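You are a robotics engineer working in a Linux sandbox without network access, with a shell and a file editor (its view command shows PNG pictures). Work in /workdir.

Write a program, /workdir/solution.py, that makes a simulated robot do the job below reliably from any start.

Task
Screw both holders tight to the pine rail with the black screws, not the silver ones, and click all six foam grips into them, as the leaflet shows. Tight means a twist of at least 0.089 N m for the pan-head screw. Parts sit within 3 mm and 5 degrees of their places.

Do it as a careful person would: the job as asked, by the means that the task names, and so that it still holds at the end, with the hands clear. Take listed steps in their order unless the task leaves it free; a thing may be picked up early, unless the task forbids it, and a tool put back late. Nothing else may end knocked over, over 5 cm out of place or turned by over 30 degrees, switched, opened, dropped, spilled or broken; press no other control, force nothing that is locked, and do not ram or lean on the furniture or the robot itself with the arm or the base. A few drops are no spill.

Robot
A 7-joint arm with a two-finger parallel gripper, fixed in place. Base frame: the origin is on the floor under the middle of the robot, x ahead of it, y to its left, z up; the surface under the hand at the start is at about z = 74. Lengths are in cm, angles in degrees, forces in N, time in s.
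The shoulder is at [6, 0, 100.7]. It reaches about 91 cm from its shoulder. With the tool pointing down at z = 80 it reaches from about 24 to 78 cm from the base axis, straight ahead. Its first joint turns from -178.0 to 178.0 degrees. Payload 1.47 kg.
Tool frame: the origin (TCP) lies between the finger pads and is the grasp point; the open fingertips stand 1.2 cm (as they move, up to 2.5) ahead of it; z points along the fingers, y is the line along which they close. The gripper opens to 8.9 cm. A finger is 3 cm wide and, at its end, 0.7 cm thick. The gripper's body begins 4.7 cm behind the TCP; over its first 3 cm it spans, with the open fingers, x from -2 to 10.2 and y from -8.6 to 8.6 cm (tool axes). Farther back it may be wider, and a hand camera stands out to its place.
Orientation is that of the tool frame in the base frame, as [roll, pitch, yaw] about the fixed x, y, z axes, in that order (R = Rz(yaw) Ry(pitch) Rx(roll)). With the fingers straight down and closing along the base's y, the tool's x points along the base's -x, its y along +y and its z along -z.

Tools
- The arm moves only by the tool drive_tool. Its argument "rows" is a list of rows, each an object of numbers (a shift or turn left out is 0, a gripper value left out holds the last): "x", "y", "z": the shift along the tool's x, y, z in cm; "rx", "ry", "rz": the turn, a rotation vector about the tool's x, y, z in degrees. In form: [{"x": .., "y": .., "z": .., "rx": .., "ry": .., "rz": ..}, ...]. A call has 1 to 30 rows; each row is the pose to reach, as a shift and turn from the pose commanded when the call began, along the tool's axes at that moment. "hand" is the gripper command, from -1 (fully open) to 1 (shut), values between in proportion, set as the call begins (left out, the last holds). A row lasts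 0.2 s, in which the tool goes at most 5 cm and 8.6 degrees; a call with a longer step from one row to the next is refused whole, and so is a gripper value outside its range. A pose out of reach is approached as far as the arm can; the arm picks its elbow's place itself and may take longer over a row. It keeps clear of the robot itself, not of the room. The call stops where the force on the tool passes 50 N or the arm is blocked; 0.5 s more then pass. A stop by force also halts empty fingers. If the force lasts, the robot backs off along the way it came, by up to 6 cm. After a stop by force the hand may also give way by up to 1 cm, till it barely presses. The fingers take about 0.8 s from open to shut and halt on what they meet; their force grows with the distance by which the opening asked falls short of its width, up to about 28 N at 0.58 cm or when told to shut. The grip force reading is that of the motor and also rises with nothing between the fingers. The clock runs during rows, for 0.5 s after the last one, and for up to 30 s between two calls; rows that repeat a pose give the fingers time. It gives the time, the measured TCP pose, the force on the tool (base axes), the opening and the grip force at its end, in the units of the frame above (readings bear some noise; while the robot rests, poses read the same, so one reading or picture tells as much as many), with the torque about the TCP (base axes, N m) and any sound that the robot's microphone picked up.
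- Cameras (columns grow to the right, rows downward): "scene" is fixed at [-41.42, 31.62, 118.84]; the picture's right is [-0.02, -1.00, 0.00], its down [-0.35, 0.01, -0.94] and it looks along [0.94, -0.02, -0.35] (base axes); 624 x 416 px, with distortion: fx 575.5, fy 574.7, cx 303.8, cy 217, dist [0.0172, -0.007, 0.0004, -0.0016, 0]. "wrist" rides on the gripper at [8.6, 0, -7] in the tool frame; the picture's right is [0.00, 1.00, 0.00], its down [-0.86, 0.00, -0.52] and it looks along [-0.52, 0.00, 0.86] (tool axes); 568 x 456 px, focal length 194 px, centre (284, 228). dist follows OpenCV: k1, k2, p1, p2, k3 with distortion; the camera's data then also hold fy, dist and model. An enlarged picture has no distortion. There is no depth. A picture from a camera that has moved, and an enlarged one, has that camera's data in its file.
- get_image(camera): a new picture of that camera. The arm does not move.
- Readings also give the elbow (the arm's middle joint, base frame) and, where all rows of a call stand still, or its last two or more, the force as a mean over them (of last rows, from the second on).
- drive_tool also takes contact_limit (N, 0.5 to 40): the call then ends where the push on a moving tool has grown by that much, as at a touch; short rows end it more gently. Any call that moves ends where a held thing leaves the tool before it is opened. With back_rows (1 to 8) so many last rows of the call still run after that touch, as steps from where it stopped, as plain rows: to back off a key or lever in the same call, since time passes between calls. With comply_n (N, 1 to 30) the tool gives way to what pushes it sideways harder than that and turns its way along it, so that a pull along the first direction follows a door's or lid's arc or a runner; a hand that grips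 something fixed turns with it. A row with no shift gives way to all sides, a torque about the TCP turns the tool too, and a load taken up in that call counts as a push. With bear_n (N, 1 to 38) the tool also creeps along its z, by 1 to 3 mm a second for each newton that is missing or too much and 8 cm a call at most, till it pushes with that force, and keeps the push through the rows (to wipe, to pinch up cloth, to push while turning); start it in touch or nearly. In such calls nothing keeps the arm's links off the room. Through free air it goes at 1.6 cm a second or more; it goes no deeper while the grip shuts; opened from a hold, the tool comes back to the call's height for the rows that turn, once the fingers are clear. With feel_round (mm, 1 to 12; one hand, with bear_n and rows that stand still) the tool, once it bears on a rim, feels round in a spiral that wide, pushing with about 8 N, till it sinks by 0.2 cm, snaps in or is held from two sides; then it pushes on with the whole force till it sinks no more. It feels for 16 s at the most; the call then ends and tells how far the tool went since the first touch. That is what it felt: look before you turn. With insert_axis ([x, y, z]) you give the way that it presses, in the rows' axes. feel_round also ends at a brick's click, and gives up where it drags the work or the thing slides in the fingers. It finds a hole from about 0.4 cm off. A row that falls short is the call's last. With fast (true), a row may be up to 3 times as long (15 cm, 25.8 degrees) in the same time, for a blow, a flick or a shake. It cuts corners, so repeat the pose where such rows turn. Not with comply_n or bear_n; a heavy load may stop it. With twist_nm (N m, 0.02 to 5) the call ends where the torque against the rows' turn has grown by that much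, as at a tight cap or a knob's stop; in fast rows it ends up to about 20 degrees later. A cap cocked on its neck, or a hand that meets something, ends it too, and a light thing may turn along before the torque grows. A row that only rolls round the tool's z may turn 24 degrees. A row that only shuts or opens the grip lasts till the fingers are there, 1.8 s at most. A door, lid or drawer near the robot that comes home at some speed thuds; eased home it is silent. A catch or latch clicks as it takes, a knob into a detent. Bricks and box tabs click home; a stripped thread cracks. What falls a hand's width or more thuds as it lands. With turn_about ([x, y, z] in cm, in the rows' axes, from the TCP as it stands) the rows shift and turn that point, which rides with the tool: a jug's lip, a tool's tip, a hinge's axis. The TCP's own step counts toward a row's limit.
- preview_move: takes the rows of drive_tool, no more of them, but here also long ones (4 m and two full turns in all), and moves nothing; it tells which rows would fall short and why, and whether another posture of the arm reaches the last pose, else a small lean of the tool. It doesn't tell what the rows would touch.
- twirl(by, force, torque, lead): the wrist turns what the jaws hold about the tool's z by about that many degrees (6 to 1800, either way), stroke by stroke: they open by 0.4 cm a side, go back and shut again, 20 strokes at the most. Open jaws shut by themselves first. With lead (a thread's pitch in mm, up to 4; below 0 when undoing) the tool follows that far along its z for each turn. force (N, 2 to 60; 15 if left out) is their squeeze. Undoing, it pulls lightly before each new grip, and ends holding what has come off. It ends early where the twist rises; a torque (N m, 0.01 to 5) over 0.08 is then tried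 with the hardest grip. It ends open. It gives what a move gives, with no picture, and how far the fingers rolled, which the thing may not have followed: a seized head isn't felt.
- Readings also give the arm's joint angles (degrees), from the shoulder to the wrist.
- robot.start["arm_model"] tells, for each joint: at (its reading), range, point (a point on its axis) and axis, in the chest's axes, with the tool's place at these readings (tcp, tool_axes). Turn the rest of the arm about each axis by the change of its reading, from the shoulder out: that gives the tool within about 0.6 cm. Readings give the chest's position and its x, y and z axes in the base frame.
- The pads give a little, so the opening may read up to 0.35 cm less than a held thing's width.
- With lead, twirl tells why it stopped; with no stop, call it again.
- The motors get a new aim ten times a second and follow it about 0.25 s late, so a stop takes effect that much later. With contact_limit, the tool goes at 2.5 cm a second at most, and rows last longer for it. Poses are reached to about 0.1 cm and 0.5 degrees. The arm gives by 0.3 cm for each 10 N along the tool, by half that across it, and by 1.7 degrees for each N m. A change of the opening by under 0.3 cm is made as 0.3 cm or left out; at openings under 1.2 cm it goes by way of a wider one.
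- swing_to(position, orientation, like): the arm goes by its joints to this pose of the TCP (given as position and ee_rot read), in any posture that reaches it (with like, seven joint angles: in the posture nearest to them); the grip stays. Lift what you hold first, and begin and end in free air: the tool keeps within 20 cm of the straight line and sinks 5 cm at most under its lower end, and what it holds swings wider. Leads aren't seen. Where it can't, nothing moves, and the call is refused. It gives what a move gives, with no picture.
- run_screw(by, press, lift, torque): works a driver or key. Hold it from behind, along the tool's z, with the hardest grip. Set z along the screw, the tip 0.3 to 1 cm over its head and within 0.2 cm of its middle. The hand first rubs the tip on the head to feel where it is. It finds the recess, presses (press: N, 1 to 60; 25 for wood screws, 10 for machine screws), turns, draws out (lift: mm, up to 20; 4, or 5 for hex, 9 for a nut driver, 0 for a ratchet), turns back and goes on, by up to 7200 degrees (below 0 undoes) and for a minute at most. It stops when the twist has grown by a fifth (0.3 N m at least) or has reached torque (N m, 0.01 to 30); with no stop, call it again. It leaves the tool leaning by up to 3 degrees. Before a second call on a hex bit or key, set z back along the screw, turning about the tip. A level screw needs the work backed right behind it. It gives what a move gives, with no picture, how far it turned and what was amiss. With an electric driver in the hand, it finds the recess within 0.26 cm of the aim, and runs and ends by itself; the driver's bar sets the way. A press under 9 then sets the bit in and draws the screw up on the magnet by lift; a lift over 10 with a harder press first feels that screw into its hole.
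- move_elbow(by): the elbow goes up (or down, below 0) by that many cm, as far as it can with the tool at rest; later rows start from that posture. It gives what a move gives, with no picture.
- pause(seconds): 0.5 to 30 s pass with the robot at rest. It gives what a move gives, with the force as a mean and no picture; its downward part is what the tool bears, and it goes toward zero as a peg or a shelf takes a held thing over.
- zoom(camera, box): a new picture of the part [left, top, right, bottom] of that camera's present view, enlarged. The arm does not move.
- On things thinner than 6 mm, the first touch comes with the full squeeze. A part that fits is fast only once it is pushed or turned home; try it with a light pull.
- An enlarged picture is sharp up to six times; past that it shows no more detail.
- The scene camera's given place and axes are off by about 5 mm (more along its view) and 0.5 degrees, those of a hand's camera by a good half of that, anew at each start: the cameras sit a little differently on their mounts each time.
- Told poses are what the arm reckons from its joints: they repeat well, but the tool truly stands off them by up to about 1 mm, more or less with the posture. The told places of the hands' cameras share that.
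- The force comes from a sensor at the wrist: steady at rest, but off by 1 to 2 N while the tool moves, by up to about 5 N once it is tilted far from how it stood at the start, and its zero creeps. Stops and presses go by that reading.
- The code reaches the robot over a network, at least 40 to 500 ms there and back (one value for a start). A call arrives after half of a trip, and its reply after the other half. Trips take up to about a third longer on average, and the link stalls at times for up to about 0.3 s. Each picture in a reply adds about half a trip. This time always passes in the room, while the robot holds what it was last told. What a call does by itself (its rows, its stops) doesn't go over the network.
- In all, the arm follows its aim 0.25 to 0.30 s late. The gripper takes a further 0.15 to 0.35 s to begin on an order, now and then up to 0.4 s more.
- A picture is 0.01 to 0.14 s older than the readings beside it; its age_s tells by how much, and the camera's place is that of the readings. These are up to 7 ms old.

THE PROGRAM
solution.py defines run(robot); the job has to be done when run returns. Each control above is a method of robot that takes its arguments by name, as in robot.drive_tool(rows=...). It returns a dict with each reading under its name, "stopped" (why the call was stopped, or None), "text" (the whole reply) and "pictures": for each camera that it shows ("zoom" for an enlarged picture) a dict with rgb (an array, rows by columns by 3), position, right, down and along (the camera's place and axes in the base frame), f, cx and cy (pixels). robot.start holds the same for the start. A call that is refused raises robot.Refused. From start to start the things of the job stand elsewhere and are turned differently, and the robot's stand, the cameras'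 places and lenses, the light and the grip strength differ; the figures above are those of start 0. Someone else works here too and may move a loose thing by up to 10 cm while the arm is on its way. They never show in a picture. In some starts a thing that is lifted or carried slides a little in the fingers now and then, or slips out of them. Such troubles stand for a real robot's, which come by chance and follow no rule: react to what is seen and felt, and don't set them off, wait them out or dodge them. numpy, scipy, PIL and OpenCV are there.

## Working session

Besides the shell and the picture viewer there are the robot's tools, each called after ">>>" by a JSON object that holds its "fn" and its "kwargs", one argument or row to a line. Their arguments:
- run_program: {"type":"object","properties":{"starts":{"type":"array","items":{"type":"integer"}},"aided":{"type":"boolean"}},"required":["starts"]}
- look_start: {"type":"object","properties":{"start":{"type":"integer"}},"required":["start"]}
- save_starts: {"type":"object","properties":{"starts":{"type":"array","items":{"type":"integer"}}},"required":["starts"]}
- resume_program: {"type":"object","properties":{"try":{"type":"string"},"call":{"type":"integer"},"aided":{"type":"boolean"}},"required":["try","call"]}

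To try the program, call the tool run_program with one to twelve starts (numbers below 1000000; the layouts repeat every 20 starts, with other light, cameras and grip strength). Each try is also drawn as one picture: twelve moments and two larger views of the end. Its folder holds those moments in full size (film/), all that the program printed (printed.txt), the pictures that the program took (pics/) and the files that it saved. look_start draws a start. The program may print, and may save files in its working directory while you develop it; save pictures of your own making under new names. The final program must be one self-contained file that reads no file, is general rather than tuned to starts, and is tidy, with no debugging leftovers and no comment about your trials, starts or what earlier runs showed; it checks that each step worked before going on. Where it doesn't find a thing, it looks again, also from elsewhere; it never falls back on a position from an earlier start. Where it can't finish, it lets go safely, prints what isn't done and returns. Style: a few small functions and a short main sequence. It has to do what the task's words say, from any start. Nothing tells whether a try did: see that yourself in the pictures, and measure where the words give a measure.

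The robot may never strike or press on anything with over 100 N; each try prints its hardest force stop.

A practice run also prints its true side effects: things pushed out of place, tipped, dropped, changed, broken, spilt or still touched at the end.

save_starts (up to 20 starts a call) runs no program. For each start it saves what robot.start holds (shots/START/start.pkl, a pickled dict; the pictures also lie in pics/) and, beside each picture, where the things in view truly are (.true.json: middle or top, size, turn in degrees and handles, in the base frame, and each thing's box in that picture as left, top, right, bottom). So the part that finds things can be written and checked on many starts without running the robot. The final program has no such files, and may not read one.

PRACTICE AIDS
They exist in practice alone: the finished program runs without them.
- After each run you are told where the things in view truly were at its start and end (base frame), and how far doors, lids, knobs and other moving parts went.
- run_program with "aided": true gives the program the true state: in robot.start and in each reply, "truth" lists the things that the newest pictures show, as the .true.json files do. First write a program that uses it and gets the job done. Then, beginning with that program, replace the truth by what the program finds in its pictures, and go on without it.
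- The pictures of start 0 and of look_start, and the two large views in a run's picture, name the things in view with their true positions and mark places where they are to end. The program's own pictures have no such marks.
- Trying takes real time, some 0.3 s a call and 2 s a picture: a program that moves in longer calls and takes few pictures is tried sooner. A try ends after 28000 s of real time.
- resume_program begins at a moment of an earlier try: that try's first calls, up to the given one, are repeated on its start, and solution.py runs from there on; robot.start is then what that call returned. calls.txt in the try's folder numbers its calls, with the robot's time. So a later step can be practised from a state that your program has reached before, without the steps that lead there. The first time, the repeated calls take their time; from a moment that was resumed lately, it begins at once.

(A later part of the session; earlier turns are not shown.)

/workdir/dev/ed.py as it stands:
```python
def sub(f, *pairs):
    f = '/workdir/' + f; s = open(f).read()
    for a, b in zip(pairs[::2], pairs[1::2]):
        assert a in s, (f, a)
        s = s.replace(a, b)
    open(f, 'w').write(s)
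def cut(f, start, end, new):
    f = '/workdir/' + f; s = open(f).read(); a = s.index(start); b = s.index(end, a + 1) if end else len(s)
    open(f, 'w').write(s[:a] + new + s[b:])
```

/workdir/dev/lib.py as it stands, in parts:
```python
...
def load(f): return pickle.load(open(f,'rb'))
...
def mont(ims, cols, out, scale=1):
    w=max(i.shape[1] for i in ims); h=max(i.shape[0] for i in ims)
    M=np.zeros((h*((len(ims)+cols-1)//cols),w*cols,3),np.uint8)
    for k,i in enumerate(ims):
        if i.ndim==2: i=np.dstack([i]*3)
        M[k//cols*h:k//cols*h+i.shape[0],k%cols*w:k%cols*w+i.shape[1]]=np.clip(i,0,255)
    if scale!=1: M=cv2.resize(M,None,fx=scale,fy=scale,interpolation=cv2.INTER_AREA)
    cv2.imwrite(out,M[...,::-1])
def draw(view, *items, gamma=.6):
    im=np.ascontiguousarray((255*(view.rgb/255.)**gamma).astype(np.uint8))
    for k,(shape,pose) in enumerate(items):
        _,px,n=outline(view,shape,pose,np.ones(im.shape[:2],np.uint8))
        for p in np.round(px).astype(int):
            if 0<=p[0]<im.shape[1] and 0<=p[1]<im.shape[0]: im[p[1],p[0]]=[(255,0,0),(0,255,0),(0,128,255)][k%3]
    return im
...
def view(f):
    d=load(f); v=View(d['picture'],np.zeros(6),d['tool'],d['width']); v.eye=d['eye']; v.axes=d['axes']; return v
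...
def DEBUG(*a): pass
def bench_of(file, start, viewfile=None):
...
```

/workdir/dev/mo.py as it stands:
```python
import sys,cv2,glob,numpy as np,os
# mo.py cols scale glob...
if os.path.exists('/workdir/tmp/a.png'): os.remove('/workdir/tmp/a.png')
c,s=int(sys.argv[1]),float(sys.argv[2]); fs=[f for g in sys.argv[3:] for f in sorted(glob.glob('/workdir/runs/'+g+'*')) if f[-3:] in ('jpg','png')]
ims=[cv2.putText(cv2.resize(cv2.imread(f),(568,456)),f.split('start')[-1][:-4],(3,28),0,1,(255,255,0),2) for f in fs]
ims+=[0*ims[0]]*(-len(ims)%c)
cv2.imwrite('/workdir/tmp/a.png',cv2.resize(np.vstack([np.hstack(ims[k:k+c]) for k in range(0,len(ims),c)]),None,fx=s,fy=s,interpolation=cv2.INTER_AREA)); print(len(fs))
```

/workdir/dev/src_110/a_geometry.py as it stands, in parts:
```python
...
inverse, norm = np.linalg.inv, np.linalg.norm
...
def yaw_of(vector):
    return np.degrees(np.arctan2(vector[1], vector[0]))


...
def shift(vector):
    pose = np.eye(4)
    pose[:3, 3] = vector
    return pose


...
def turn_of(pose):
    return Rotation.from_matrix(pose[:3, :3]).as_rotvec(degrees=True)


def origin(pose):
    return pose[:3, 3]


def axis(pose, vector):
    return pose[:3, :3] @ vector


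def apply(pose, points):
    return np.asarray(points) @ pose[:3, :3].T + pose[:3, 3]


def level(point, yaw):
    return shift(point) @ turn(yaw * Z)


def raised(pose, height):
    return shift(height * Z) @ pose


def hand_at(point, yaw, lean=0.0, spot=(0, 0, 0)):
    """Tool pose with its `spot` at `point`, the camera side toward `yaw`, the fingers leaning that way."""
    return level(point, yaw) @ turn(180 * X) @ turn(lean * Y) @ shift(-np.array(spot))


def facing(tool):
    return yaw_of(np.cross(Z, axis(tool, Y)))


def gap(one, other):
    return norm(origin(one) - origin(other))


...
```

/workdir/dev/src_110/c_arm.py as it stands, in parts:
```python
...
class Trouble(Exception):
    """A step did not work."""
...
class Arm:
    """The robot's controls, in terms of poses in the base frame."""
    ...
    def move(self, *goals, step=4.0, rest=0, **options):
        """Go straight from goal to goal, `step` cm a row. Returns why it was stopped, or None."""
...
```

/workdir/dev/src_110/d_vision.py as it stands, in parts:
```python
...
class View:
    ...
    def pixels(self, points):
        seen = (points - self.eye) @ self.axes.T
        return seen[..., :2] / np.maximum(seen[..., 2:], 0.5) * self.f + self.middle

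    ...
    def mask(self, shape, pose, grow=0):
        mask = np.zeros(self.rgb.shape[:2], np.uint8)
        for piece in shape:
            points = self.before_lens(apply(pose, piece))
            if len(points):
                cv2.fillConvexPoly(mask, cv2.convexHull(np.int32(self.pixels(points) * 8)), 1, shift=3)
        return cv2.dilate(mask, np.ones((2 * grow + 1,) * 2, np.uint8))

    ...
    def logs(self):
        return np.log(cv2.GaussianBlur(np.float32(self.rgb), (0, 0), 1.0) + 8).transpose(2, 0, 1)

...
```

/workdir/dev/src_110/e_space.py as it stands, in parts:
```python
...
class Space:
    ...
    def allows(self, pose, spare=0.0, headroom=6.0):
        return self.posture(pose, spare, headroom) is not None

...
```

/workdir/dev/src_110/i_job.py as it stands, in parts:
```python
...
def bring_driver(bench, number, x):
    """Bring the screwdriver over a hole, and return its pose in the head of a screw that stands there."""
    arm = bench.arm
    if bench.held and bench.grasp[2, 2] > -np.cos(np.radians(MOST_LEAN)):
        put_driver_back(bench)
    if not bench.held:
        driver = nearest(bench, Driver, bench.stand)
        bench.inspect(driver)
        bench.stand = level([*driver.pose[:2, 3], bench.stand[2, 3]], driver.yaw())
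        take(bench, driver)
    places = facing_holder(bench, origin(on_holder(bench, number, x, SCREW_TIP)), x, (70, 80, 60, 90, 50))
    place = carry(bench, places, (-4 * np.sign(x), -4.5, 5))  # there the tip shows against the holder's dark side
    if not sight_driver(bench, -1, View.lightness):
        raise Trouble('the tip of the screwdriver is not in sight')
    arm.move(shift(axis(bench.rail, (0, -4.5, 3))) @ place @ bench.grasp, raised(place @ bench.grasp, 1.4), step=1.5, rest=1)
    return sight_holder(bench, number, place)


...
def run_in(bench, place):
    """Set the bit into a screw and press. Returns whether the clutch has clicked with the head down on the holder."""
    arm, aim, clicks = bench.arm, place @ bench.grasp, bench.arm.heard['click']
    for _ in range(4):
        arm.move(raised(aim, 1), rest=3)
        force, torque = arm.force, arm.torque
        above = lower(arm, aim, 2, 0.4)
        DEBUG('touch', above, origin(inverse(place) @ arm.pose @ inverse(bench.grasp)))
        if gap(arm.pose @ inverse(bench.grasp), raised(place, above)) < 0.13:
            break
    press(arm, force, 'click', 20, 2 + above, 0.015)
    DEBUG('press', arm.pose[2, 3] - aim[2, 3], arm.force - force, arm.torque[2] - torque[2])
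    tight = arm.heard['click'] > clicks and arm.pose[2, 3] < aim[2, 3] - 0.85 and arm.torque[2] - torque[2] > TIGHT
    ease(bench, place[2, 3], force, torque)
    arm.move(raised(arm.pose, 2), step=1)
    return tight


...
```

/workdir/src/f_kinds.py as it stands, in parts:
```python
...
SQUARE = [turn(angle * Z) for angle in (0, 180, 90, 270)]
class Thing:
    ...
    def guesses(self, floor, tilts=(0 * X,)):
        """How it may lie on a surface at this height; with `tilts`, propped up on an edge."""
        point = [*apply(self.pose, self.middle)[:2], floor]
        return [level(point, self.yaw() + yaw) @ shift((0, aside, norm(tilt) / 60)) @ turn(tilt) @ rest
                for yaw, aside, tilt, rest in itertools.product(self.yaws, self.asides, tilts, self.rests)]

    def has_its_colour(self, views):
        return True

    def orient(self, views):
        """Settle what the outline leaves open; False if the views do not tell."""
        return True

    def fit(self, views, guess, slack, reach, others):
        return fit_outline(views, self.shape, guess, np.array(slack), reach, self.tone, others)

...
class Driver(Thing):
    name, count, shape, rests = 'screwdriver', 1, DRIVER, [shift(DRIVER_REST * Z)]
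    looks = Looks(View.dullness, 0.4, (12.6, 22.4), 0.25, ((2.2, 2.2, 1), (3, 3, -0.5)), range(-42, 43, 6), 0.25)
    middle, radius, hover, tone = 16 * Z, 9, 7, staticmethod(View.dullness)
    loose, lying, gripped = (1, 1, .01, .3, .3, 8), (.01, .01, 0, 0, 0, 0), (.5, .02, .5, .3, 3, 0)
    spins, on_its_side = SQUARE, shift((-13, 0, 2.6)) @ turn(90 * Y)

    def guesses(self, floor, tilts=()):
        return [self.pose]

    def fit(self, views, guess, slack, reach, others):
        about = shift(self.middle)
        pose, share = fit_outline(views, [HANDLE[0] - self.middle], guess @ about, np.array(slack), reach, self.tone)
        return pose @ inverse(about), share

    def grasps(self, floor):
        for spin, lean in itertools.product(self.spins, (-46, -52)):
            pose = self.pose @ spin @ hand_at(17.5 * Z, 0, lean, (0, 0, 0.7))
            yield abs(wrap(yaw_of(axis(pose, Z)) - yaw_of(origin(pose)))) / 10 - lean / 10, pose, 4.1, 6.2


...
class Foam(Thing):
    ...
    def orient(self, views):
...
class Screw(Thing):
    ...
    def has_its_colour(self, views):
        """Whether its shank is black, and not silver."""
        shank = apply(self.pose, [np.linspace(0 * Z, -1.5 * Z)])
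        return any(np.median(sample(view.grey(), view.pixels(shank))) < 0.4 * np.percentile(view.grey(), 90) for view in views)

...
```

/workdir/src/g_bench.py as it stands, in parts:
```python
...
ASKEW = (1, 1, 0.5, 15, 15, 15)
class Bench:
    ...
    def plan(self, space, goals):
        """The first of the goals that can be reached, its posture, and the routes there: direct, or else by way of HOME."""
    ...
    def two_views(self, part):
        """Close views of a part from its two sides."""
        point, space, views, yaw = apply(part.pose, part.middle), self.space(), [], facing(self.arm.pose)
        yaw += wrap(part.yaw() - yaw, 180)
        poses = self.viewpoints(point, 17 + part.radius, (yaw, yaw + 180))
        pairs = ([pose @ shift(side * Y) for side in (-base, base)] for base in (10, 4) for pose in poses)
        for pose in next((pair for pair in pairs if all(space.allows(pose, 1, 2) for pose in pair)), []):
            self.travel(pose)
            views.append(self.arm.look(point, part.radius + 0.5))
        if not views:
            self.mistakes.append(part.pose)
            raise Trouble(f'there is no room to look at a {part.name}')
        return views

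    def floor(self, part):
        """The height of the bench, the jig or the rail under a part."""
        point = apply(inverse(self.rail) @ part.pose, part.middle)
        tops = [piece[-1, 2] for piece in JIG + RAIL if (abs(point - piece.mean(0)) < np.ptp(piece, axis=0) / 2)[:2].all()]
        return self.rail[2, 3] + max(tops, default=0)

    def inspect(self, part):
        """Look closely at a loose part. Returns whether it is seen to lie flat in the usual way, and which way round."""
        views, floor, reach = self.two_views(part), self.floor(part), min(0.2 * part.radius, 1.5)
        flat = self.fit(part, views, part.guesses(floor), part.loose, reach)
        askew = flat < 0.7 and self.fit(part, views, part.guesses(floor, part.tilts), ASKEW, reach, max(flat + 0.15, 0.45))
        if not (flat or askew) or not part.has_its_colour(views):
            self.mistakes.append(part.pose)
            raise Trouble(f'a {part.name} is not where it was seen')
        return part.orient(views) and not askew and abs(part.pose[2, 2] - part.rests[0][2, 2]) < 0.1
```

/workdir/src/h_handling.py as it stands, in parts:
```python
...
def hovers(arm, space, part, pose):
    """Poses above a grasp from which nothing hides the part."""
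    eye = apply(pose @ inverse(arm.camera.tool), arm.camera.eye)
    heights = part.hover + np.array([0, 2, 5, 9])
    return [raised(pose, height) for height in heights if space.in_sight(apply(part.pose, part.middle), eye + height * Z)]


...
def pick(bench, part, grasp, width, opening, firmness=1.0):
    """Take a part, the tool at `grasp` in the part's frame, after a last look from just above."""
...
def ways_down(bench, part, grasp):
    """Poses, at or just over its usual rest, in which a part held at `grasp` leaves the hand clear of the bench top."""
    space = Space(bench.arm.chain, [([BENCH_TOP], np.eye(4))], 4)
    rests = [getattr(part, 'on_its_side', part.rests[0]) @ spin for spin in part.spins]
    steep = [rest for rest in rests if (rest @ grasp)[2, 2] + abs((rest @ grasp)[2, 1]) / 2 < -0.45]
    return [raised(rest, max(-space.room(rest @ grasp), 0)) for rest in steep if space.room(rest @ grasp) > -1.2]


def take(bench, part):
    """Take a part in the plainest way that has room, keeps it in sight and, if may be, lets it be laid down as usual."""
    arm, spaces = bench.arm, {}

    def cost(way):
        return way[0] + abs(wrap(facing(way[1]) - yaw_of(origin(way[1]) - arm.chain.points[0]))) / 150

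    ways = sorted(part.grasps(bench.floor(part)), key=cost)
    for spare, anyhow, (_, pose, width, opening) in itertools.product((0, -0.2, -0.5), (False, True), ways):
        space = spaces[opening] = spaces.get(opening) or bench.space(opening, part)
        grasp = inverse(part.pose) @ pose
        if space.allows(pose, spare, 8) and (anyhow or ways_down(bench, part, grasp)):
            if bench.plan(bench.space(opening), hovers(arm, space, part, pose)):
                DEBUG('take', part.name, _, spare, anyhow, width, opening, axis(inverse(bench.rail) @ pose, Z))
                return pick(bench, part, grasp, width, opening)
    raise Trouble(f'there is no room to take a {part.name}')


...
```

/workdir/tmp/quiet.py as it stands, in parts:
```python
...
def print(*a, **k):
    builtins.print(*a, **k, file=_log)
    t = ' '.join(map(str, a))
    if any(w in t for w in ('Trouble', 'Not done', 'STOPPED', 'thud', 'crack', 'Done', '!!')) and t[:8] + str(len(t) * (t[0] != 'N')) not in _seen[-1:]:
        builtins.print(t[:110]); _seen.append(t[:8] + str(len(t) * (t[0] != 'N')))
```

```bash
cd /workdir && cat > tmp/q.py <<'EOF'
exec(open('/workdir/dev/lib.py').read())
import re,os
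rows=[]
for d in sorted(glob.glob('/workdir/runs/110_start*')+glob.glob('/workdir/runs/094_start*')):
    s=int(d.split('start')[-1])
    for m in re.finditer(r'fit (\d+) screwd 1 ', open(d+'/log.txt').read()):
        n=int(m[1])
        if not os.path.exists(d+f'/pose{n:04d}.pkl'): continue
        b=bench_of(d+f'/pose{n:04d}.pkl',s); v=view(d+f'/fit{n:04d}_0.pkl'); _,g,_,_=load(d+f'/pose{n:04d}.pkl'); p=Driver(g); out=[]
        for sl in ((.01,.01,0,0,0,0),(.1,.1,.1,0,0,1),(.03,.03,.1,0,0,0),(.01,.01,.3,0,0,0)):
            pose,share=p.fit([v],g,sl,.5,[]); out.append(f'{share:.2f} {axis(inverse(level(0*Z,facing(v.tool))),origin(pose)-origin(g))} {turn_of(inverse(g)@pose)[2]:.1f}')
        print(s,n,*out,sep=' | ')
EOF
python tmp/q.py | head -50; python dev/mo.py 3 0.7 110_start76/fit0472 110_start74/fit03[4-9] 2>&1 | tail -2
```

```text
53 | 402 | 0.79 [-0.    0.02  0.  ] 0.0 | 0.93 [-0.04  0.03 -0.08] 0.1 | 0.92 [-0.02  0.03 -0.08] 0.0 | 0.88 [-0.    0.02 -0.08] 0.0
54 | 400 | 0.47 [-0.    0.03  0.  ] -0.0 | 0.88 [ 0.07  0.1  -0.02] 0.3 | 0.92 [ 0.01  0.09 -0.02] -0.0 | 0.51 [-0.    0.03 -0.02] -0.0
55 | 320 | 0.72 [ 0.01 -0.01  0.  ] 0.0 | 0.88 [-0.   -0.02 -0.11] -0.2 | 0.86 [-0.   -0.02 -0.11] 0.0 | 0.85 [-0.   -0.01 -0.12] 0.0
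56 | 338 | 0.62 [-0.01  0.03  0.  ] 0.0 | 0.85 [0.03 0.08 0.03] -0.2 | 0.74 [0.01 0.06 0.03] 0.0 | 0.63 [-0.    0.03  0.02] 0.0
57 | 373 | 0.63 [-0.    0.02  0.  ] 0.0 | 0.91 [0.05 0.06 0.03] 0.2 | 0.90 [0.02 0.06 0.02] 0.0 | 0.63 [-0.    0.02  0.  ] 0.0
58 | 722 | 0.78 [ 0.   -0.01  0.  ] -0.0 | 0.88 [-0.   -0.02 -0.05] -0.4 | 0.85 [-0.   -0.02 -0.05] -0.0 | 0.79 [-0.   -0.01 -0.06] -0.0
59 | 402 | 0.90 [-0.    0.01  0.  ] -0.0 | 0.82 [0.02 0.03 0.04] -0.1 | 0.85 [0.01 0.03 0.03] -0.0 | 0.87 [0.   0.01 0.03] -0.0
60 | 555 | 0.85 [ 0.01 -0.    0.  ] 0.0 | 0.89 [ 0.07 -0.    0.01] -0.2 | 0.86 [ 0.04 -0.01 -0.01] 0.0 | 0.84 [ 0.01 -0.   -0.02] 0.0
61 | 429 | 0.82 [0. 0. 0.] 0.0 | 0.83 [ 0.02  0.   -0.01] 0.0 | 0.81 [ 0.01  0.   -0.02] 0.0 | 0.82 [ 0.    0.   -0.02] 0.0
62 | 509 | 0.71 [-0. -0.  0.] -0.0 | 0.83 [ 0.04 -0.02  0.05] -0.3 | 0.89 [ 0.01 -0.01  0.04] -0.0 | 0.81 [ 0.   -0.    0.04] -0.0
63 | 330 | 0.56 [0.01 0.01 0.  ] 0.0 | 0.93 [ 0.1   0.05 -0.02] 0.1 | 0.92 [ 0.05  0.04 -0.04] 0.0 | 0.65 [ 0.    0.01 -0.06] 0.0
64 | 357 | 0.90 [ 0.01 -0.    0.  ] -0.0 | 0.89 [ 0.09 -0.01  0.01] -0.2 | 0.88 [ 0.03 -0.01  0.  ] -0.0 | 0.89 [ 0.01 -0.   -0.01] -0.0
66 | 343 | 0.74 [-0.   -0.02  0.  ] -0.0 | 0.75 [ 0.01 -0.04 -0.02] -0.1 | 0.73 [ 0.   -0.04 -0.02] -0.0 | 0.72 [-0.   -0.02 -0.02] -0.0
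67 | 409 | 0.88 [ 0.    0.01 -0.  ] -0.0 | 0.83 [0.05 0.02 0.02] 0.3 | 0.86 [0.03 0.02 0.01] -0.0 | 0.90 [ 0.    0.01 -0.  ] -0.0
68 | 418 | 0.83 [-0.   -0.01  0.  ] 0.0 | 0.92 [ 0.01 -0.02  0.03] -0.2 | 0.92 [ 0.   -0.02  0.03] 0.0 | 0.84 [ 0.   -0.01  0.03] 0.0
70 | 487 | 0.78 [ 0.01 -0.    0.  ] 0.0 | 0.87 [ 0.06 -0.02  0.03] 0.0 | 0.88 [ 0.03 -0.01  0.01] 0.0 | 0.78 [ 0.01 -0.    0.  ] 0.0
71 | 320 | 0.84 [-0. -0.  0.] 0.0 | 0.89 [-0.01 -0.    0.04] -0.1 | 0.89 [-0.   -0.    0.04] 0.0 | 0.88 [-0.   -0.    0.04] 0.0
72 | 893 | 0.78 [ 0.01 -0.    0.  ] -0.0 | 0.80 [ 0.07 -0.01 -0.03] -0.2 | 0.81 [ 0.03 -0.01 -0.04] -0.0 | 0.80 [ 0.   -0.   -0.05] -0.0
73 | 668 | 0.94 [0.   0.01 0.  ] -0.0 | 0.89 [ 0.05  0.01 -0.02] 0.1 | 0.94 [ 0.02  0.01 -0.02] -0.0 | 0.92 [ 0.    0.   -0.03] -0.0
74 | 426 | 0.80 [-0.    0.01  0.  ] -0.0 | 0.84 [ 0.01  0.02 -0.06] 0.2 | 0.84 [ 0.    0.02 -0.05] -0.0 | 0.85 [ 0.    0.01 -0.06] -0.0
75 | 306 | 0.66 [0.01 0.01 0.  ] 0.0 | 0.84 [-0.    0.02 -0.13] 0.1 | 0.85 [-0.    0.02 -0.13] 0.0 | 0.82 [-0.    0.01 -0.14] 0.0
76 | 377 | 0.24 [-0.01  0.02  0.  ] -0.0 | 0.94 [-0.04  0.12 -0.01] 0.0 | 0.91 [-0.02  0.11 -0.  ] -0.0 | 0.17 [-0.01  0.02  0.03] -0.0
76 | 472 | 0.16 [-0.01  0.02  0.  ] -0.0 | 0.92 [-0.07  0.11 -0.03] 0.1 | 0.82 [-0.03  0.11 -0.04] -0.0 | 0.14 [-0.01  0.02  0.02] -0.0
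76 | 524 | 0.18 [-0.01  0.02  0.  ] -0.0 | 0.91 [-0.06  0.12 -0.02] 0.2 | 0.90 [-0.03  0.11 -0.02] -0.0 | 0.14 [-0.01  0.02  0.04] -0.0
76 | 572 | 0.15 [-0.    0.02  0.  ] -0.0 | 0.91 [-0.06  0.13  0.  ] 0.2 | 0.91 [-0.03  0.13  0.  ] -0.0 | 0.15 [-0.01  0.02  0.07] -0.0
76 | 620 | 0.15 [-0.01  0.02 -0.  ] 0.0 | 0.91 [-0.06  0.13 -0.01] 0.1 | 0.89 [-0.03  0.13 -0.01] 0.0 | 0.16 [-0.01  0.02  0.06] 0.0
76 | 671 | 0.17 [-0.    0.02  0.  ] 0.0 | 0.94 [-0.06  0.11  0.02] 0.2 | 0.87 [-0.03  0.11  0.02] 0.0 | 0.17 [-0.01  0.02  0.08] 0.0
76 | 721 | 0.19 [-0.01  0.02  0.  ] -0.0 | 0.91 [-0.06  0.1  -0.02] 0.2 | 0.89 [-0.03  0.1  -0.02] -0.0 | 0.18 [-0.01  0.02  0.02] -0.0
76 | 772 | 0.17 [-0.01  0.02  0.  ] -0.0 | 0.92 [-0.06  0.11 -0.02] 0.1 | 0.82 [-0.02  0.1  -0.02] -0.0 | 0.14 [-0.01  0.02  0.04] -0.0
76 | 819 | 0.24 [-0.01  0.02  0.  ] 0.0 | 0.92 [-0.04  0.12 -0.01] 0.2 | 0.91 [-0.03  0.11 -0.01] 0.0 | 0.17 [-0.01  0.02  0.03] 0.0
11
```

```bash
cd /workdir && cat > tmp/e.py <<'EOF'
exec(open('/workdir/dev/ed.py').read())
sub('src/f_kinds.py', "(.01, .01, 0, 0, 0, 0)", "(.03, .1, .1, 0, 0, 0)")
EOF
python tmp/e.py; grep -B2 "not where it was seen" runs/{09[0-9],1??}_start*/log.txt | grep " fit " | cut -c1-150 | head -60
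```

```text
runs/110_start75/log.txt-  fit 630 foam g 2 0.25 [-0.1   0.5   0.23] [-44.   0.   0.] err [ 0.06  0.05 -0.4 ] tilt 97 yaw -43
runs/110_start75/log.txt-  fit 630 foam g 2 0.41 [-0.89  0.5  -0.02] [-41. -26. -41.] err [-0.2   0.05  0.39] tilt 97 yaw -43
runs/110_start75/log.txt-  fit 675 foam g 2 0.23 [-0.15  0.51  0.2 ] [-43.   0.   0.] err [ 0.03  0.06 -0.35] tilt 97 yaw -43
runs/110_start75/log.txt-  fit 675 foam g 2 0.41 [-0.88  0.51 -0.02] [-41. -26. -41.] err [-0.2   0.06  0.38] tilt 97 yaw -43
runs/110_start75/log.txt-  fit 724 foam g 2 0.38 [-0.07 -0.22  0.11] [180.   2.   0.] err [37.13 -3.87 -0.43] tilt 97 yaw -43
runs/110_start75/log.txt-  fit 724 foam g 2 0.41 [-0.96  0.2   0.25] [-164.   74.    0.] err [37.28 -3.45  0.46] tilt 97 yaw -43
runs/110_start75/log.txt-  fit 766 foam g 2 0.25 [-0.07  0.49  0.04] [-44.  -0.   0.] err [ 0.07  0.04 -0.43] tilt 97 yaw -43
runs/110_start75/log.txt-  fit 766 foam g 2 0.43 [-0.87  0.49 -0.21] [-41. -25. -41.] err [-0.19  0.04  0.37] tilt 97 yaw -43
runs/110_start75/log.txt-  fit 814 foam g 2 0.33 [ 0.03 -0.43 -0.19] [-0.  0. -0.] err [37.84 -3.88 -0.52] tilt 97 yaw -43
runs/110_start75/log.txt-  fit 814 foam g 2 0.39 [-0.92 -0.02  0.39] [170. -60.  -0.] err [38.42 -3.47  0.42] tilt 97 yaw -43
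runs/110_start75/log.txt-  fit 865 foam g 2 0.39 [-0.05 -0.22  0.05] [-0. -0.  1.] err [36.47 -3.87 -0.45] tilt 97 yaw -43
runs/110_start75/log.txt-  fit 865 foam g 2 0.44 [-1.95  0.08  0.56] [-10. -58.  -4.] err [36.98 -3.57  1.45] tilt 97 yaw -43
runs/110_start75/log.txt-  fit 908 foam g 2 0.25 [-0.05  0.49  0.04] [-44.  -0.   0.] err [ 0.07  0.04 -0.45] tilt 97 yaw -43
runs/110_start75/log.txt-  fit 908 foam g 2 0.41 [-0.89  0.49 -0.23] [-41. -25. -41.] err [-0.21  0.04  0.39] tilt 97 yaw -43
runs/110_start75/log.txt-  fit 950 foam g 2 0.25 [-0.07  0.49  0.02] [-44.   0.   0.] err [ 0.04  0.05 -0.43] tilt 97 yaw -43
runs/110_start75/log.txt-  fit 950 foam g 2 0.42 [-0.88  0.49 -0.24] [-41. -26. -41.] err [-0.22  0.04  0.38] tilt 97 yaw -43
runs/110_start75/log.txt-  fit 994 foam g 2 0.36 [-0.02 -0.23  0.03] [-180.   -0.   -0.] err [36.86 -3.88 -0.48] tilt 97 yaw -43
runs/110_start75/log.txt-  fit 994 foam g 2 0.44 [-1.72  0.05  0.66] [-10. -57.  -4.] err [37.48 -3.6   1.22] tilt 97 yaw -43
runs/110_start75/log.txt-  fit 1036 foam g 2 0.27 [-0.02  0.5   0.07] [-44.  -0.   0.] err [ 0.1   0.05 -0.48] tilt 97 yaw -43
runs/110_start75/log.txt-  fit 1036 foam g 2 0.43 [-0.9   0.49 -0.22] [-41. -25. -41.] err [-0.19  0.04  0.4 ] tilt 97 yaw -43
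runs/110_start75/log.txt-  fit 1082 foam g 2 0.38 [-0.01 -0.21 -0.19] [ 6. -0.  0.] err [36.46 -3.87 -0.48] tilt 97 yaw -43
runs/110_start75/log.txt-  fit 1082 foam g 2 0.45 [-1.71 -0.01  0.59] [ -4. -56.  -6.] err [37.21 -3.6   1.21] tilt 97 yaw -43
runs/110_start76/log.txt-  fit 930 screw 2 0.34 [ 0.13  0.11 -0.81] [-48.  90. -41.] err [ 0.22 -0.09 -0.01] tilt 0 yaw 81
runs/110_start76/log.txt-  fit 930 screw 2 0.45 [-0.11 -0.8  -0.58] [93. 21. 28.] err [ 0.09  0.19 -0.12] tilt 0 yaw 81
runs/110_start76/log.txt-  fit 978 screw 2 0.26 [-0.83  0.35 -1.13] [-170.    0.   27.] err [-20.76   5.71  -3.52] tilt 0 yaw 10
runs/110_start76/log.txt-  fit 978 screw 2 0.33 [-0.96  0.52 -1.33] [-174.    2.  -17.] err [-20.89   5.42  -3.03] tilt 0 yaw 10
runs/110_start76/log.txt-  fit 1024 screw 2 0.28 [-0.02 -0.22 -0.11] [ 5. -0. -1.] err [26.41 20.61 -4.17] tilt 0 yaw 10
runs/110_start76/log.txt-  fit 1024 screw 2 0.32 [-0.4   0.81 -1.5 ] [-179.   -0.  -20.] err [25.45 20.69 -3.6 ] tilt 0 yaw 10
runs/110_start76/log.txt-  fit 1087 screw 2 0.32 [ 0.49  0.17 -0.21] [ -59.   36. -107.] err [ 0.16 -0.08 -0.03] tilt 0 yaw 81
runs/110_start76/log.txt-  fit 1087 screw 2 0.44 [ 0.39  0.77 -0.48] [-75.  11. -36.] err [ 0.13  0.09 -0.17] tilt 0 yaw 81
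runs/110_start76/log.txt-  fit 1132 screw 2 0.19 [-0.2  -0.02 -1.28] [126.  -0. -20.] err [24.66 13.93 -4.17] tilt 0 yaw 10
runs/110_start76/log.txt-  fit 1132 screw 2 0.24 [-0.33 -0.04 -1.26] [-38. 114. -66.] err [24.9  13.62 -3.26] tilt 0 yaw 10
runs/110_start76/log.txt-  fit 1172 screw 2 0.15 [-0.16  0.35 -1.36] [-115.   -0.   18.] err [25.6  11.11 -4.22] tilt 0 yaw 10
runs/110_start76/log.txt-  fit 1172 screw 2 0.18 [-0.24 -0.09  0.11] [-105.   42.  -65.] err [25.63 12.27 -3.06] tilt 0 yaw 10
runs/110_start76/log.txt-  fit 1309 screw 2 0.3 [-0.02 -0.18 -0.16] [ 5. -0. -1.] err [26.24 19.07 -4.17] tilt 0 yaw 10
runs/110_start76/log.txt-  fit 1309 screw 2 0.3 [-0.38 -0.13 -1.28] [-171.   -2.  -21.] err [26.36 19.4  -3.57] tilt 0 yaw 10
```

```bash
cd /workdir && python dev/mo.py 4 0.6 110_start75/fit0630 110_start75/fit0724 110_start76/fit0930 110_start76/fit0978 110_start76/fit1024 110_start76/fit1132; grep -n "survey\|Trouble" runs/110_start76/log.txt | cut -c1-200 | tail -22
```

```text
12
286:survey 1209 leafle 5,12; screwd 39,9; holder ; foam g -43,11 -35,5 -22,-12 -32,12 -50,-8 -21,15; screw -3,-13;
291:Trouble: a screw has been moved.
297:survey 1259 leafle 5,12; screwd 39,9; holder ; foam g -43,11 -35,5 -22,-12 -32,12 -50,-8 -21,15; screw -3,-13;
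301:Trouble: the hand finds no free way.
307:survey 1304 leafle 5,12; screwd 39,9; holder ; foam g -43,11 -35,5 -22,-12 -32,12 -50,-8 -21,15; screw 28,20;
310:Trouble: a screw is not where it was seen.
316:survey 1345 leafle 5,12; screwd 39,9; holder ; foam g -43,11 -35,5 -22,-12 -32,12 -50,-8 -21,15; screw -3,-13;
326:Trouble: a screw has been moved.
332:survey 1418 leafle 5,12; screwd 39,9; holder ; foam g -43,11 -35,5 -22,-12 -32,12 -50,-8 -21,15; screw -7,-14;
338:Trouble: the hand finds no free way.
339:Trouble: the hand finds no free way.
340:Trouble: the hand finds no free way.
341:Trouble: the hand finds no free way.
342:Trouble: the hand finds no free way.
343:Trouble: the hand finds no free way.
344:Trouble: the hand finds no free way.
345:Trouble: the hand finds no free way.
346:Trouble: the hand finds no free way.
347:Trouble: the hand finds no free way.
348:Trouble: the hand finds no free way.
349:Trouble: the hand finds no free way.
350:Trouble: the hand finds no free way.
```

View /workdir/tmp/a.png

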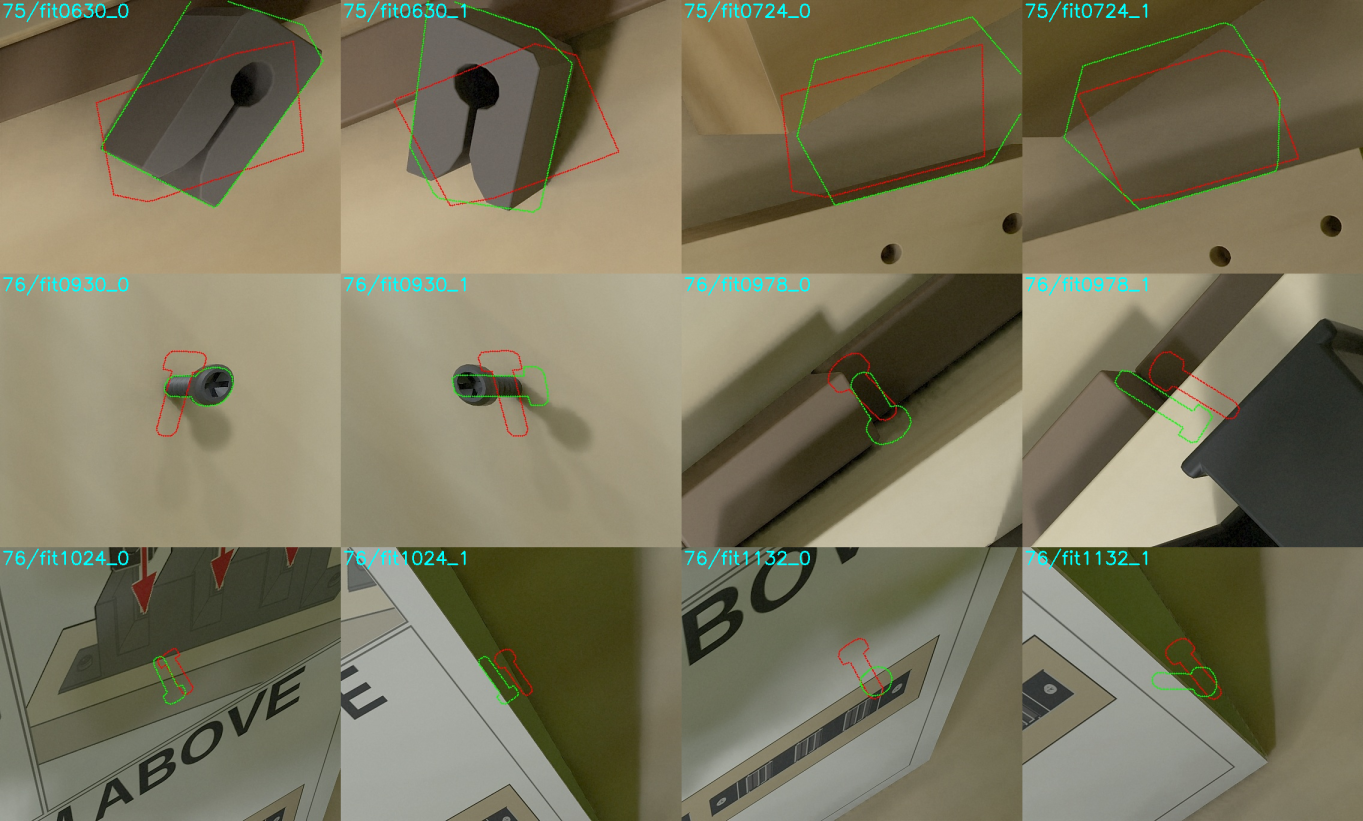

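```bash
cd /workdir && cat > tmp/q.py <<'EOF'
exec(open('/workdir/dev/lib.py').read())
import re,os
ims=[]
for r,n in [('110_start75',k) for k in (630,675,766,724,865)]+[('110_start76',k) for k in (930,1087,978)]:
    d='/workdir/runs/'+r; s=int(d.split('start')[-1])
    b=bench_of(d+f'/pose{n:04d}.pkl',s); vs=[view(d+f'/fit{n:04d}_{k}.pkl') for k in (0,1)]; kind,g,_,_=load(d+f'/pose{n:04d}.pkl')
    p=min(b.loose,key=lambda p:gap(p.pose,g)); p.pose=g; fl=b.floor(p); reach=min(.2*p.radius,1.5); t=time.time()
    tilted=p.guesses(fl,p.tilts)
    f=b.fit(p,vs,p.guesses(fl),p.loose,reach,0); fp=p.pose
    a0=b.fit(p,vs,tilted,ASKEW,reach,0); p.pose=fp
    a1=b.fit(p,vs,[fp],ASKEW,reach,0); p1=p.pose; p.pose=fp
    a2=b.fit(p,vs,p.guesses(fl,p.tilts+(0*X,)),ASKEW,reach,0)
    a3=b.fit(p,vs,[p.pose@q for q in SQUARE[::2]],ASKEW,reach,0)
    print(s,n,kind,*['%.2f'%x for x in (f,a0,a1,a2,a3)],p.pose[2,:3],p.orient(vs),round(time.time()-t,1))
    ims+=[draw(v,(p.shape,p1),(p.shape,p.pose)) for v in vs]
mont(ims,4,'/workdir/tmp/a.png',.6)
EOF
python tmp/q.py | head -50
```

```text
75 630 Foam 0.25 0.41 0.44 0.47 0.48 [-0.1   0.99 -0.13] True 7.6
75 675 Foam 0.23 0.41 0.47 0.52 0.52 [-0.1   0.99 -0.13] True 7.3
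75 766 Foam 0.25 0.43 0.44 0.56 0.56 [-0.1   0.99 -0.13] True 7.0
75 724 Foam 0.38 0.41 0.37 0.43 0.39 [ 0.13 -0.55  0.82] False 6.0
75 865 Foam 0.39 0.44 0.38 0.45 0.44 [-0.14  0.52  0.84] False 6.4
76 930 Screw 0.86 0.82 0.83 0.82 0.82 [0. 0. 1.] True 12.1
76 1087 Screw 0.60 0.62 0.59 0.65 0.60 [0.01 0.01 1.  ] True 11.7
76 978 Screw 0.26 0.33 0.35 0.36 0.36 [-0.04  1.    0.01] True 10.9
```

View /workdir/tmp/a.png

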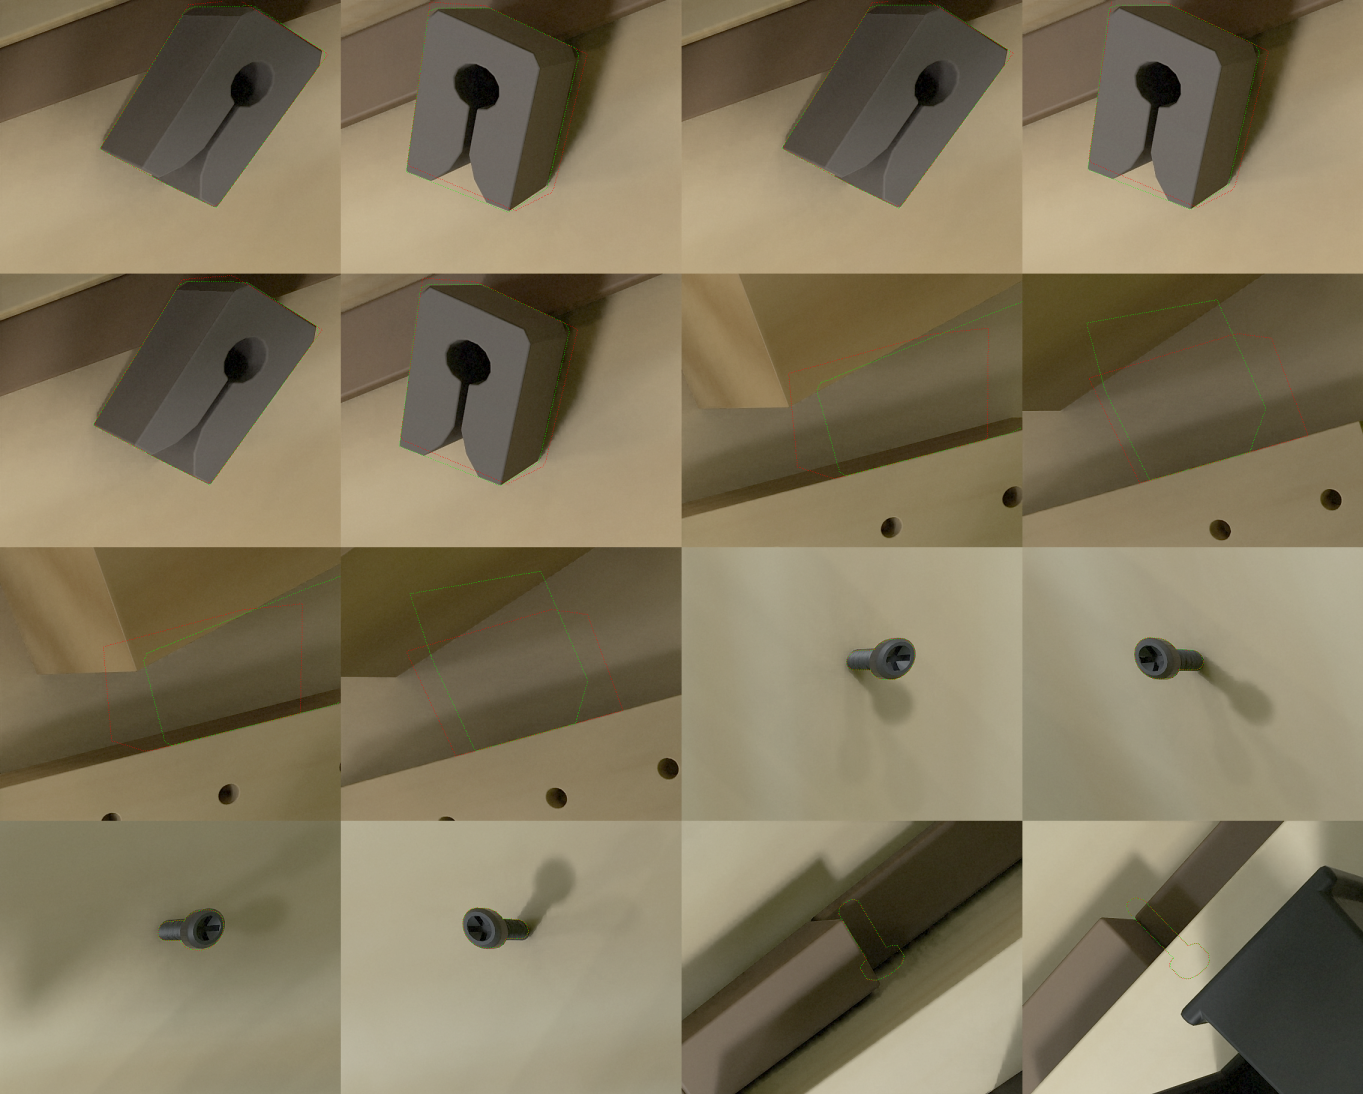

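```bash
cd /workdir && cat > tmp/q.py <<'EOF'
exec(open('/workdir/dev/lib.py').read())
import re,os
res={}
for d in sorted(glob.glob('/workdir/runs/110_start*')+glob.glob('/workdir/runs/094_start*')):
    s=int(d.split('start')[-1]); seen=set()
    for m in re.finditer(r'fit (\d+) (foam g|holder|screw) 2 (\S+).*err \[(.*?)\]', open(d+'/log.txt').read()):
        n=int(m[1])
        if n in seen or not os.path.exists(d+f'/pose{n:04d}.pkl'): continue
        seen.add(n); vs=[view(d+f'/fit{n:04d}_{k}.pkl') for k in (0,1)]; kind,_,g,_=load(d+f'/pose{n:04d}.pkl'); c=[]
        for v in vs:
            r,_,bl=v.logs(); mk=v.mask(globals()[kind].shape,g)>0
            c.append(np.percentile((r-bl)[~mk],70)-np.median((r-bl)[mk]))
        true=norm(np.array(m[4].split(),float))<1.5
        res.setdefault((kind,true),[]).append((round(float(np.mean(c)),2),s,n,float(m[3])))
for k,v in res.items(): v.sort(); print(k,len(v),v[:6] if k[1] else v[-8:], np.median([x[0] for x in v]))
EOF
python tmp/q.py | head -50
```

```text
('Holder', np.True_) 109 [(0.2, 53, 83, 0.95), (0.25, 58, 418, 0.96), (0.26, 56, 152, 0.92), (0.26, 68, 181, 0.97), (0.26, 76, 85, 0.74), (0.27, 53, 151, 0.74)] 0.34
('Screw', np.True_) 192 [(0.16, 58, 689, 0.63), (0.18, 76, 1087, 0.32), (0.19, 58, 608, 0.63), (0.19, 60, 525, 0.85), (0.19, 66, 265, 0.81), (0.2, 62, 393, 0.8)] 0.26
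('Foam', np.True_) 264 [(0.29, 62, 665, 0.79), (0.3, 60, 776, 0.86), (0.3, 60, 843, 0.85), (0.3, 61, 693, 0.84), (0.3, 62, 779, 0.8), (0.3, 74, 683, 0.76)] 0.36
('Foam', np.False_) 5 [(0.11, 75, 724, 0.38), (0.11, 75, 865, 0.39), (0.12, 75, 994, 0.36), (0.12, 75, 1082, 0.38), (0.18, 75, 814, 0.33)] 0.12
('Screw', np.False_) 5 [(-0.2, 76, 1132, 0.19), (-0.13, 76, 1172, 0.15), (-0.02, 76, 1024, 0.28), (0.04, 76, 978, 0.26), (0.08, 76, 1309, 0.3)] -0.02
```

```bash
cd /workdir && cat > tmp/e.py <<'EOF'
exec(open('/workdir/dev/ed.py').read())
cut('src/g_bench.py', '    def inspect(', None, '''    def inspect(self, part):
        """Look closely at a loose part. Returns whether it is seen to lie flat in the usual way, and which way round."""
        with self.trusting(part):
            views, floor, reach = self.two_views(part), self.floor(part), min(0.2 * part.radius, 1.5)
            flat = self.fit(part, views, part.guesses(floor), part.loose, reach, 0.2)
            askew = flat < 0.7 and self.fit(part, views, part.guesses(floor, part.tilts), ASKEW, reach, 1.25 * flat)
            if max(flat, askew) < 0.4 or not part.has_its_colour(views):
                raise Trouble(f'a {part.name} is not where it was seen')
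        return part.orient(views) and not askew and abs(part.pose[2, 2] - part.rests[0][2, 2]) < 0.1


''')
sub('src/g_bench.py', """            self.mistakes.append(part.pose)
            raise Trouble(f'there is no room to look""", """            raise Trouble(f'there is no room to look""",
"    def inspect(self", '''    @contextlib.contextmanager
    def trusting(self, part):
        """After trouble with a part, what is seen at its place counts for less."""
        self.mistakes.append(part.pose)
        yield
        self.mistakes.pop()

    def inspect(self''')
sub('src/h_handling.py', """    for spare, anyhow, (_, pose, width, opening) in itertools.product((0, -0.2, -0.5), (False, True), ways):
        space = spaces[opening] = spaces.get(opening) or bench.space(opening, part)
        grasp = inverse(part.pose) @ pose
        if space.allows(pose, spare, 8) and (anyhow or ways_down(bench, part, grasp)):
            if bench.plan(bench.space(opening), hovers(arm, space, part, pose)):
                DEBUG('take', part.name, _, spare, anyhow, width, opening, axis(inverse(bench.rail) @ pose, Z))
                return pick(bench, part, grasp, width, opening)
    raise Trouble(f'there is no room to take a {part.name}')
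""", """    with bench.trusting(part):
        for spare, anyhow, (_, pose, width, opening) in itertools.product((0, -0.2, -0.5), (False, True), ways):
            space = spaces[opening] = spaces.get(opening) or bench.space(opening, part)
            grasp = inverse(part.pose) @ pose
            if space.allows(pose, spare, 8) and (anyhow or ways_down(bench, part, grasp)):
                if bench.plan(bench.space(opening), hovers(arm, space, part, pose)):
                    DEBUG('take', part.name, _, spare, anyhow, width, opening, axis(inverse(bench.rail) @ pose, Z))
                    return pick(bench, part, grasp, width, opening)
        raise Trouble(f'there is no room to take a {part.name}')
""")
sub('src/i_job.py', """    arm.move(shift(axis(bench.rail, (0, -4.5, 3))) @ place @ bench.grasp, raised(place @ bench.grasp, 1.4), step=1.5, rest=1)
""", """    offsets = (0, -4.5, 3), (2 * np.sign(x), -2, 1.4)  # at the last, the bit does not hide the head
    arm.move(*(shift(axis(bench.rail, offset)) @ place @ bench.grasp for offset in offsets), step=1.5, rest=1)
""", '"""Bring the screwdriver over a hole, and', '"""Bring the screwdriver near a hole, and',
"        arm.move(raised(aim, 1), rest=3)\n", "        arm.move(raised(aim, 1), step=0.7, rest=3)\n")
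EOF
python tmp/e.py; cat > tmp/q.py <<'EOF'
exec(open('/workdir/dev/lib.py').read())
st=load('/workdir/shots/0/start.pkl'); a=Arm(types.SimpleNamespace(start=st)); c=a.camera
for lean in (-44,-46,-52,-54):
  grasp=hand_at(17.5*Z,0,lean,(0,0,.7))
  for off in ((2,-2,1.4),(-.6,-2.5,1.4),(2.5,-2,1.4)):
    out=[]
    for tw in (50,60,70,80,90):
        place=level(0*Z,90-yaw_of(axis(grasp,Z))+(90-tw)); tool=shift(off)@place@grasp; T=c.tool@inverse(tool)
        h=c.pixels(apply(T,0*Z)); t=c.pixels(apply(T,np.array(off))); d=norm(apply(T,0*Z)-c.eye)
        out.append(f'{h[1]:.0f}/{(h[0]-t[0])*d*.72/194:.1f}')
    print(lean,off,round(t[1]),out)
EOF
python tmp/q.py
```

```text
-44 (2, -2, 1.4) 61 ['82/0.2', '81/0.7', '79/1.1', '76/1.5', '73/1.9']
-44 (-0.6, -2.5, 1.4) 61 ['68/-1.9', '71/-1.6', '75/-1.3', '77/-0.9', '78/-0.5']
-44 (2.5, -2, 1.4) 61 ['85/0.6', '83/1.1', '81/1.5', '77/1.9', '73/2.3']
-46 (2, -2, 1.4) 52 ['74/0.2', '73/0.7', '71/1.1', '68/1.5', '65/1.9']
-46 (-0.6, -2.5, 1.4) 52 ['59/-2.0', '63/-1.7', '67/-1.3', '69/-0.9', '71/-0.5']
-46 (2.5, -2, 1.4) 52 ['77/0.6', '76/1.1', '73/1.5', '69/2.0', '65/2.4']
-52 (2, -2, 1.4) 23 ['48/0.3', '47/0.7', '45/1.2', '42/1.6', '38/2.0']
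-52 (-0.6, -2.5, 1.4) 23 ['31/-2.1', '36/-1.8', '40/-1.4', '43/-1.0', '44/-0.6']
-52 (2.5, -2, 1.4) 23 ['52/0.6', '50/1.1', '47/1.7', '43/2.1', '38/2.5']
-54 (2, -2, 1.4) 13 ['39/0.3', '38/0.7', '35/1.2', '32/1.7', '27/2.1']
-54 (-0.6, -2.5, 1.4) 13 ['20/-2.2', '26/-1.8', '30/-1.5', '33/-1.0', '35/-0.6']
-54 (2.5, -2, 1.4) 13 ['43/0.6', '41/1.2', '38/1.7', '33/2.2', '27/2.6']
```

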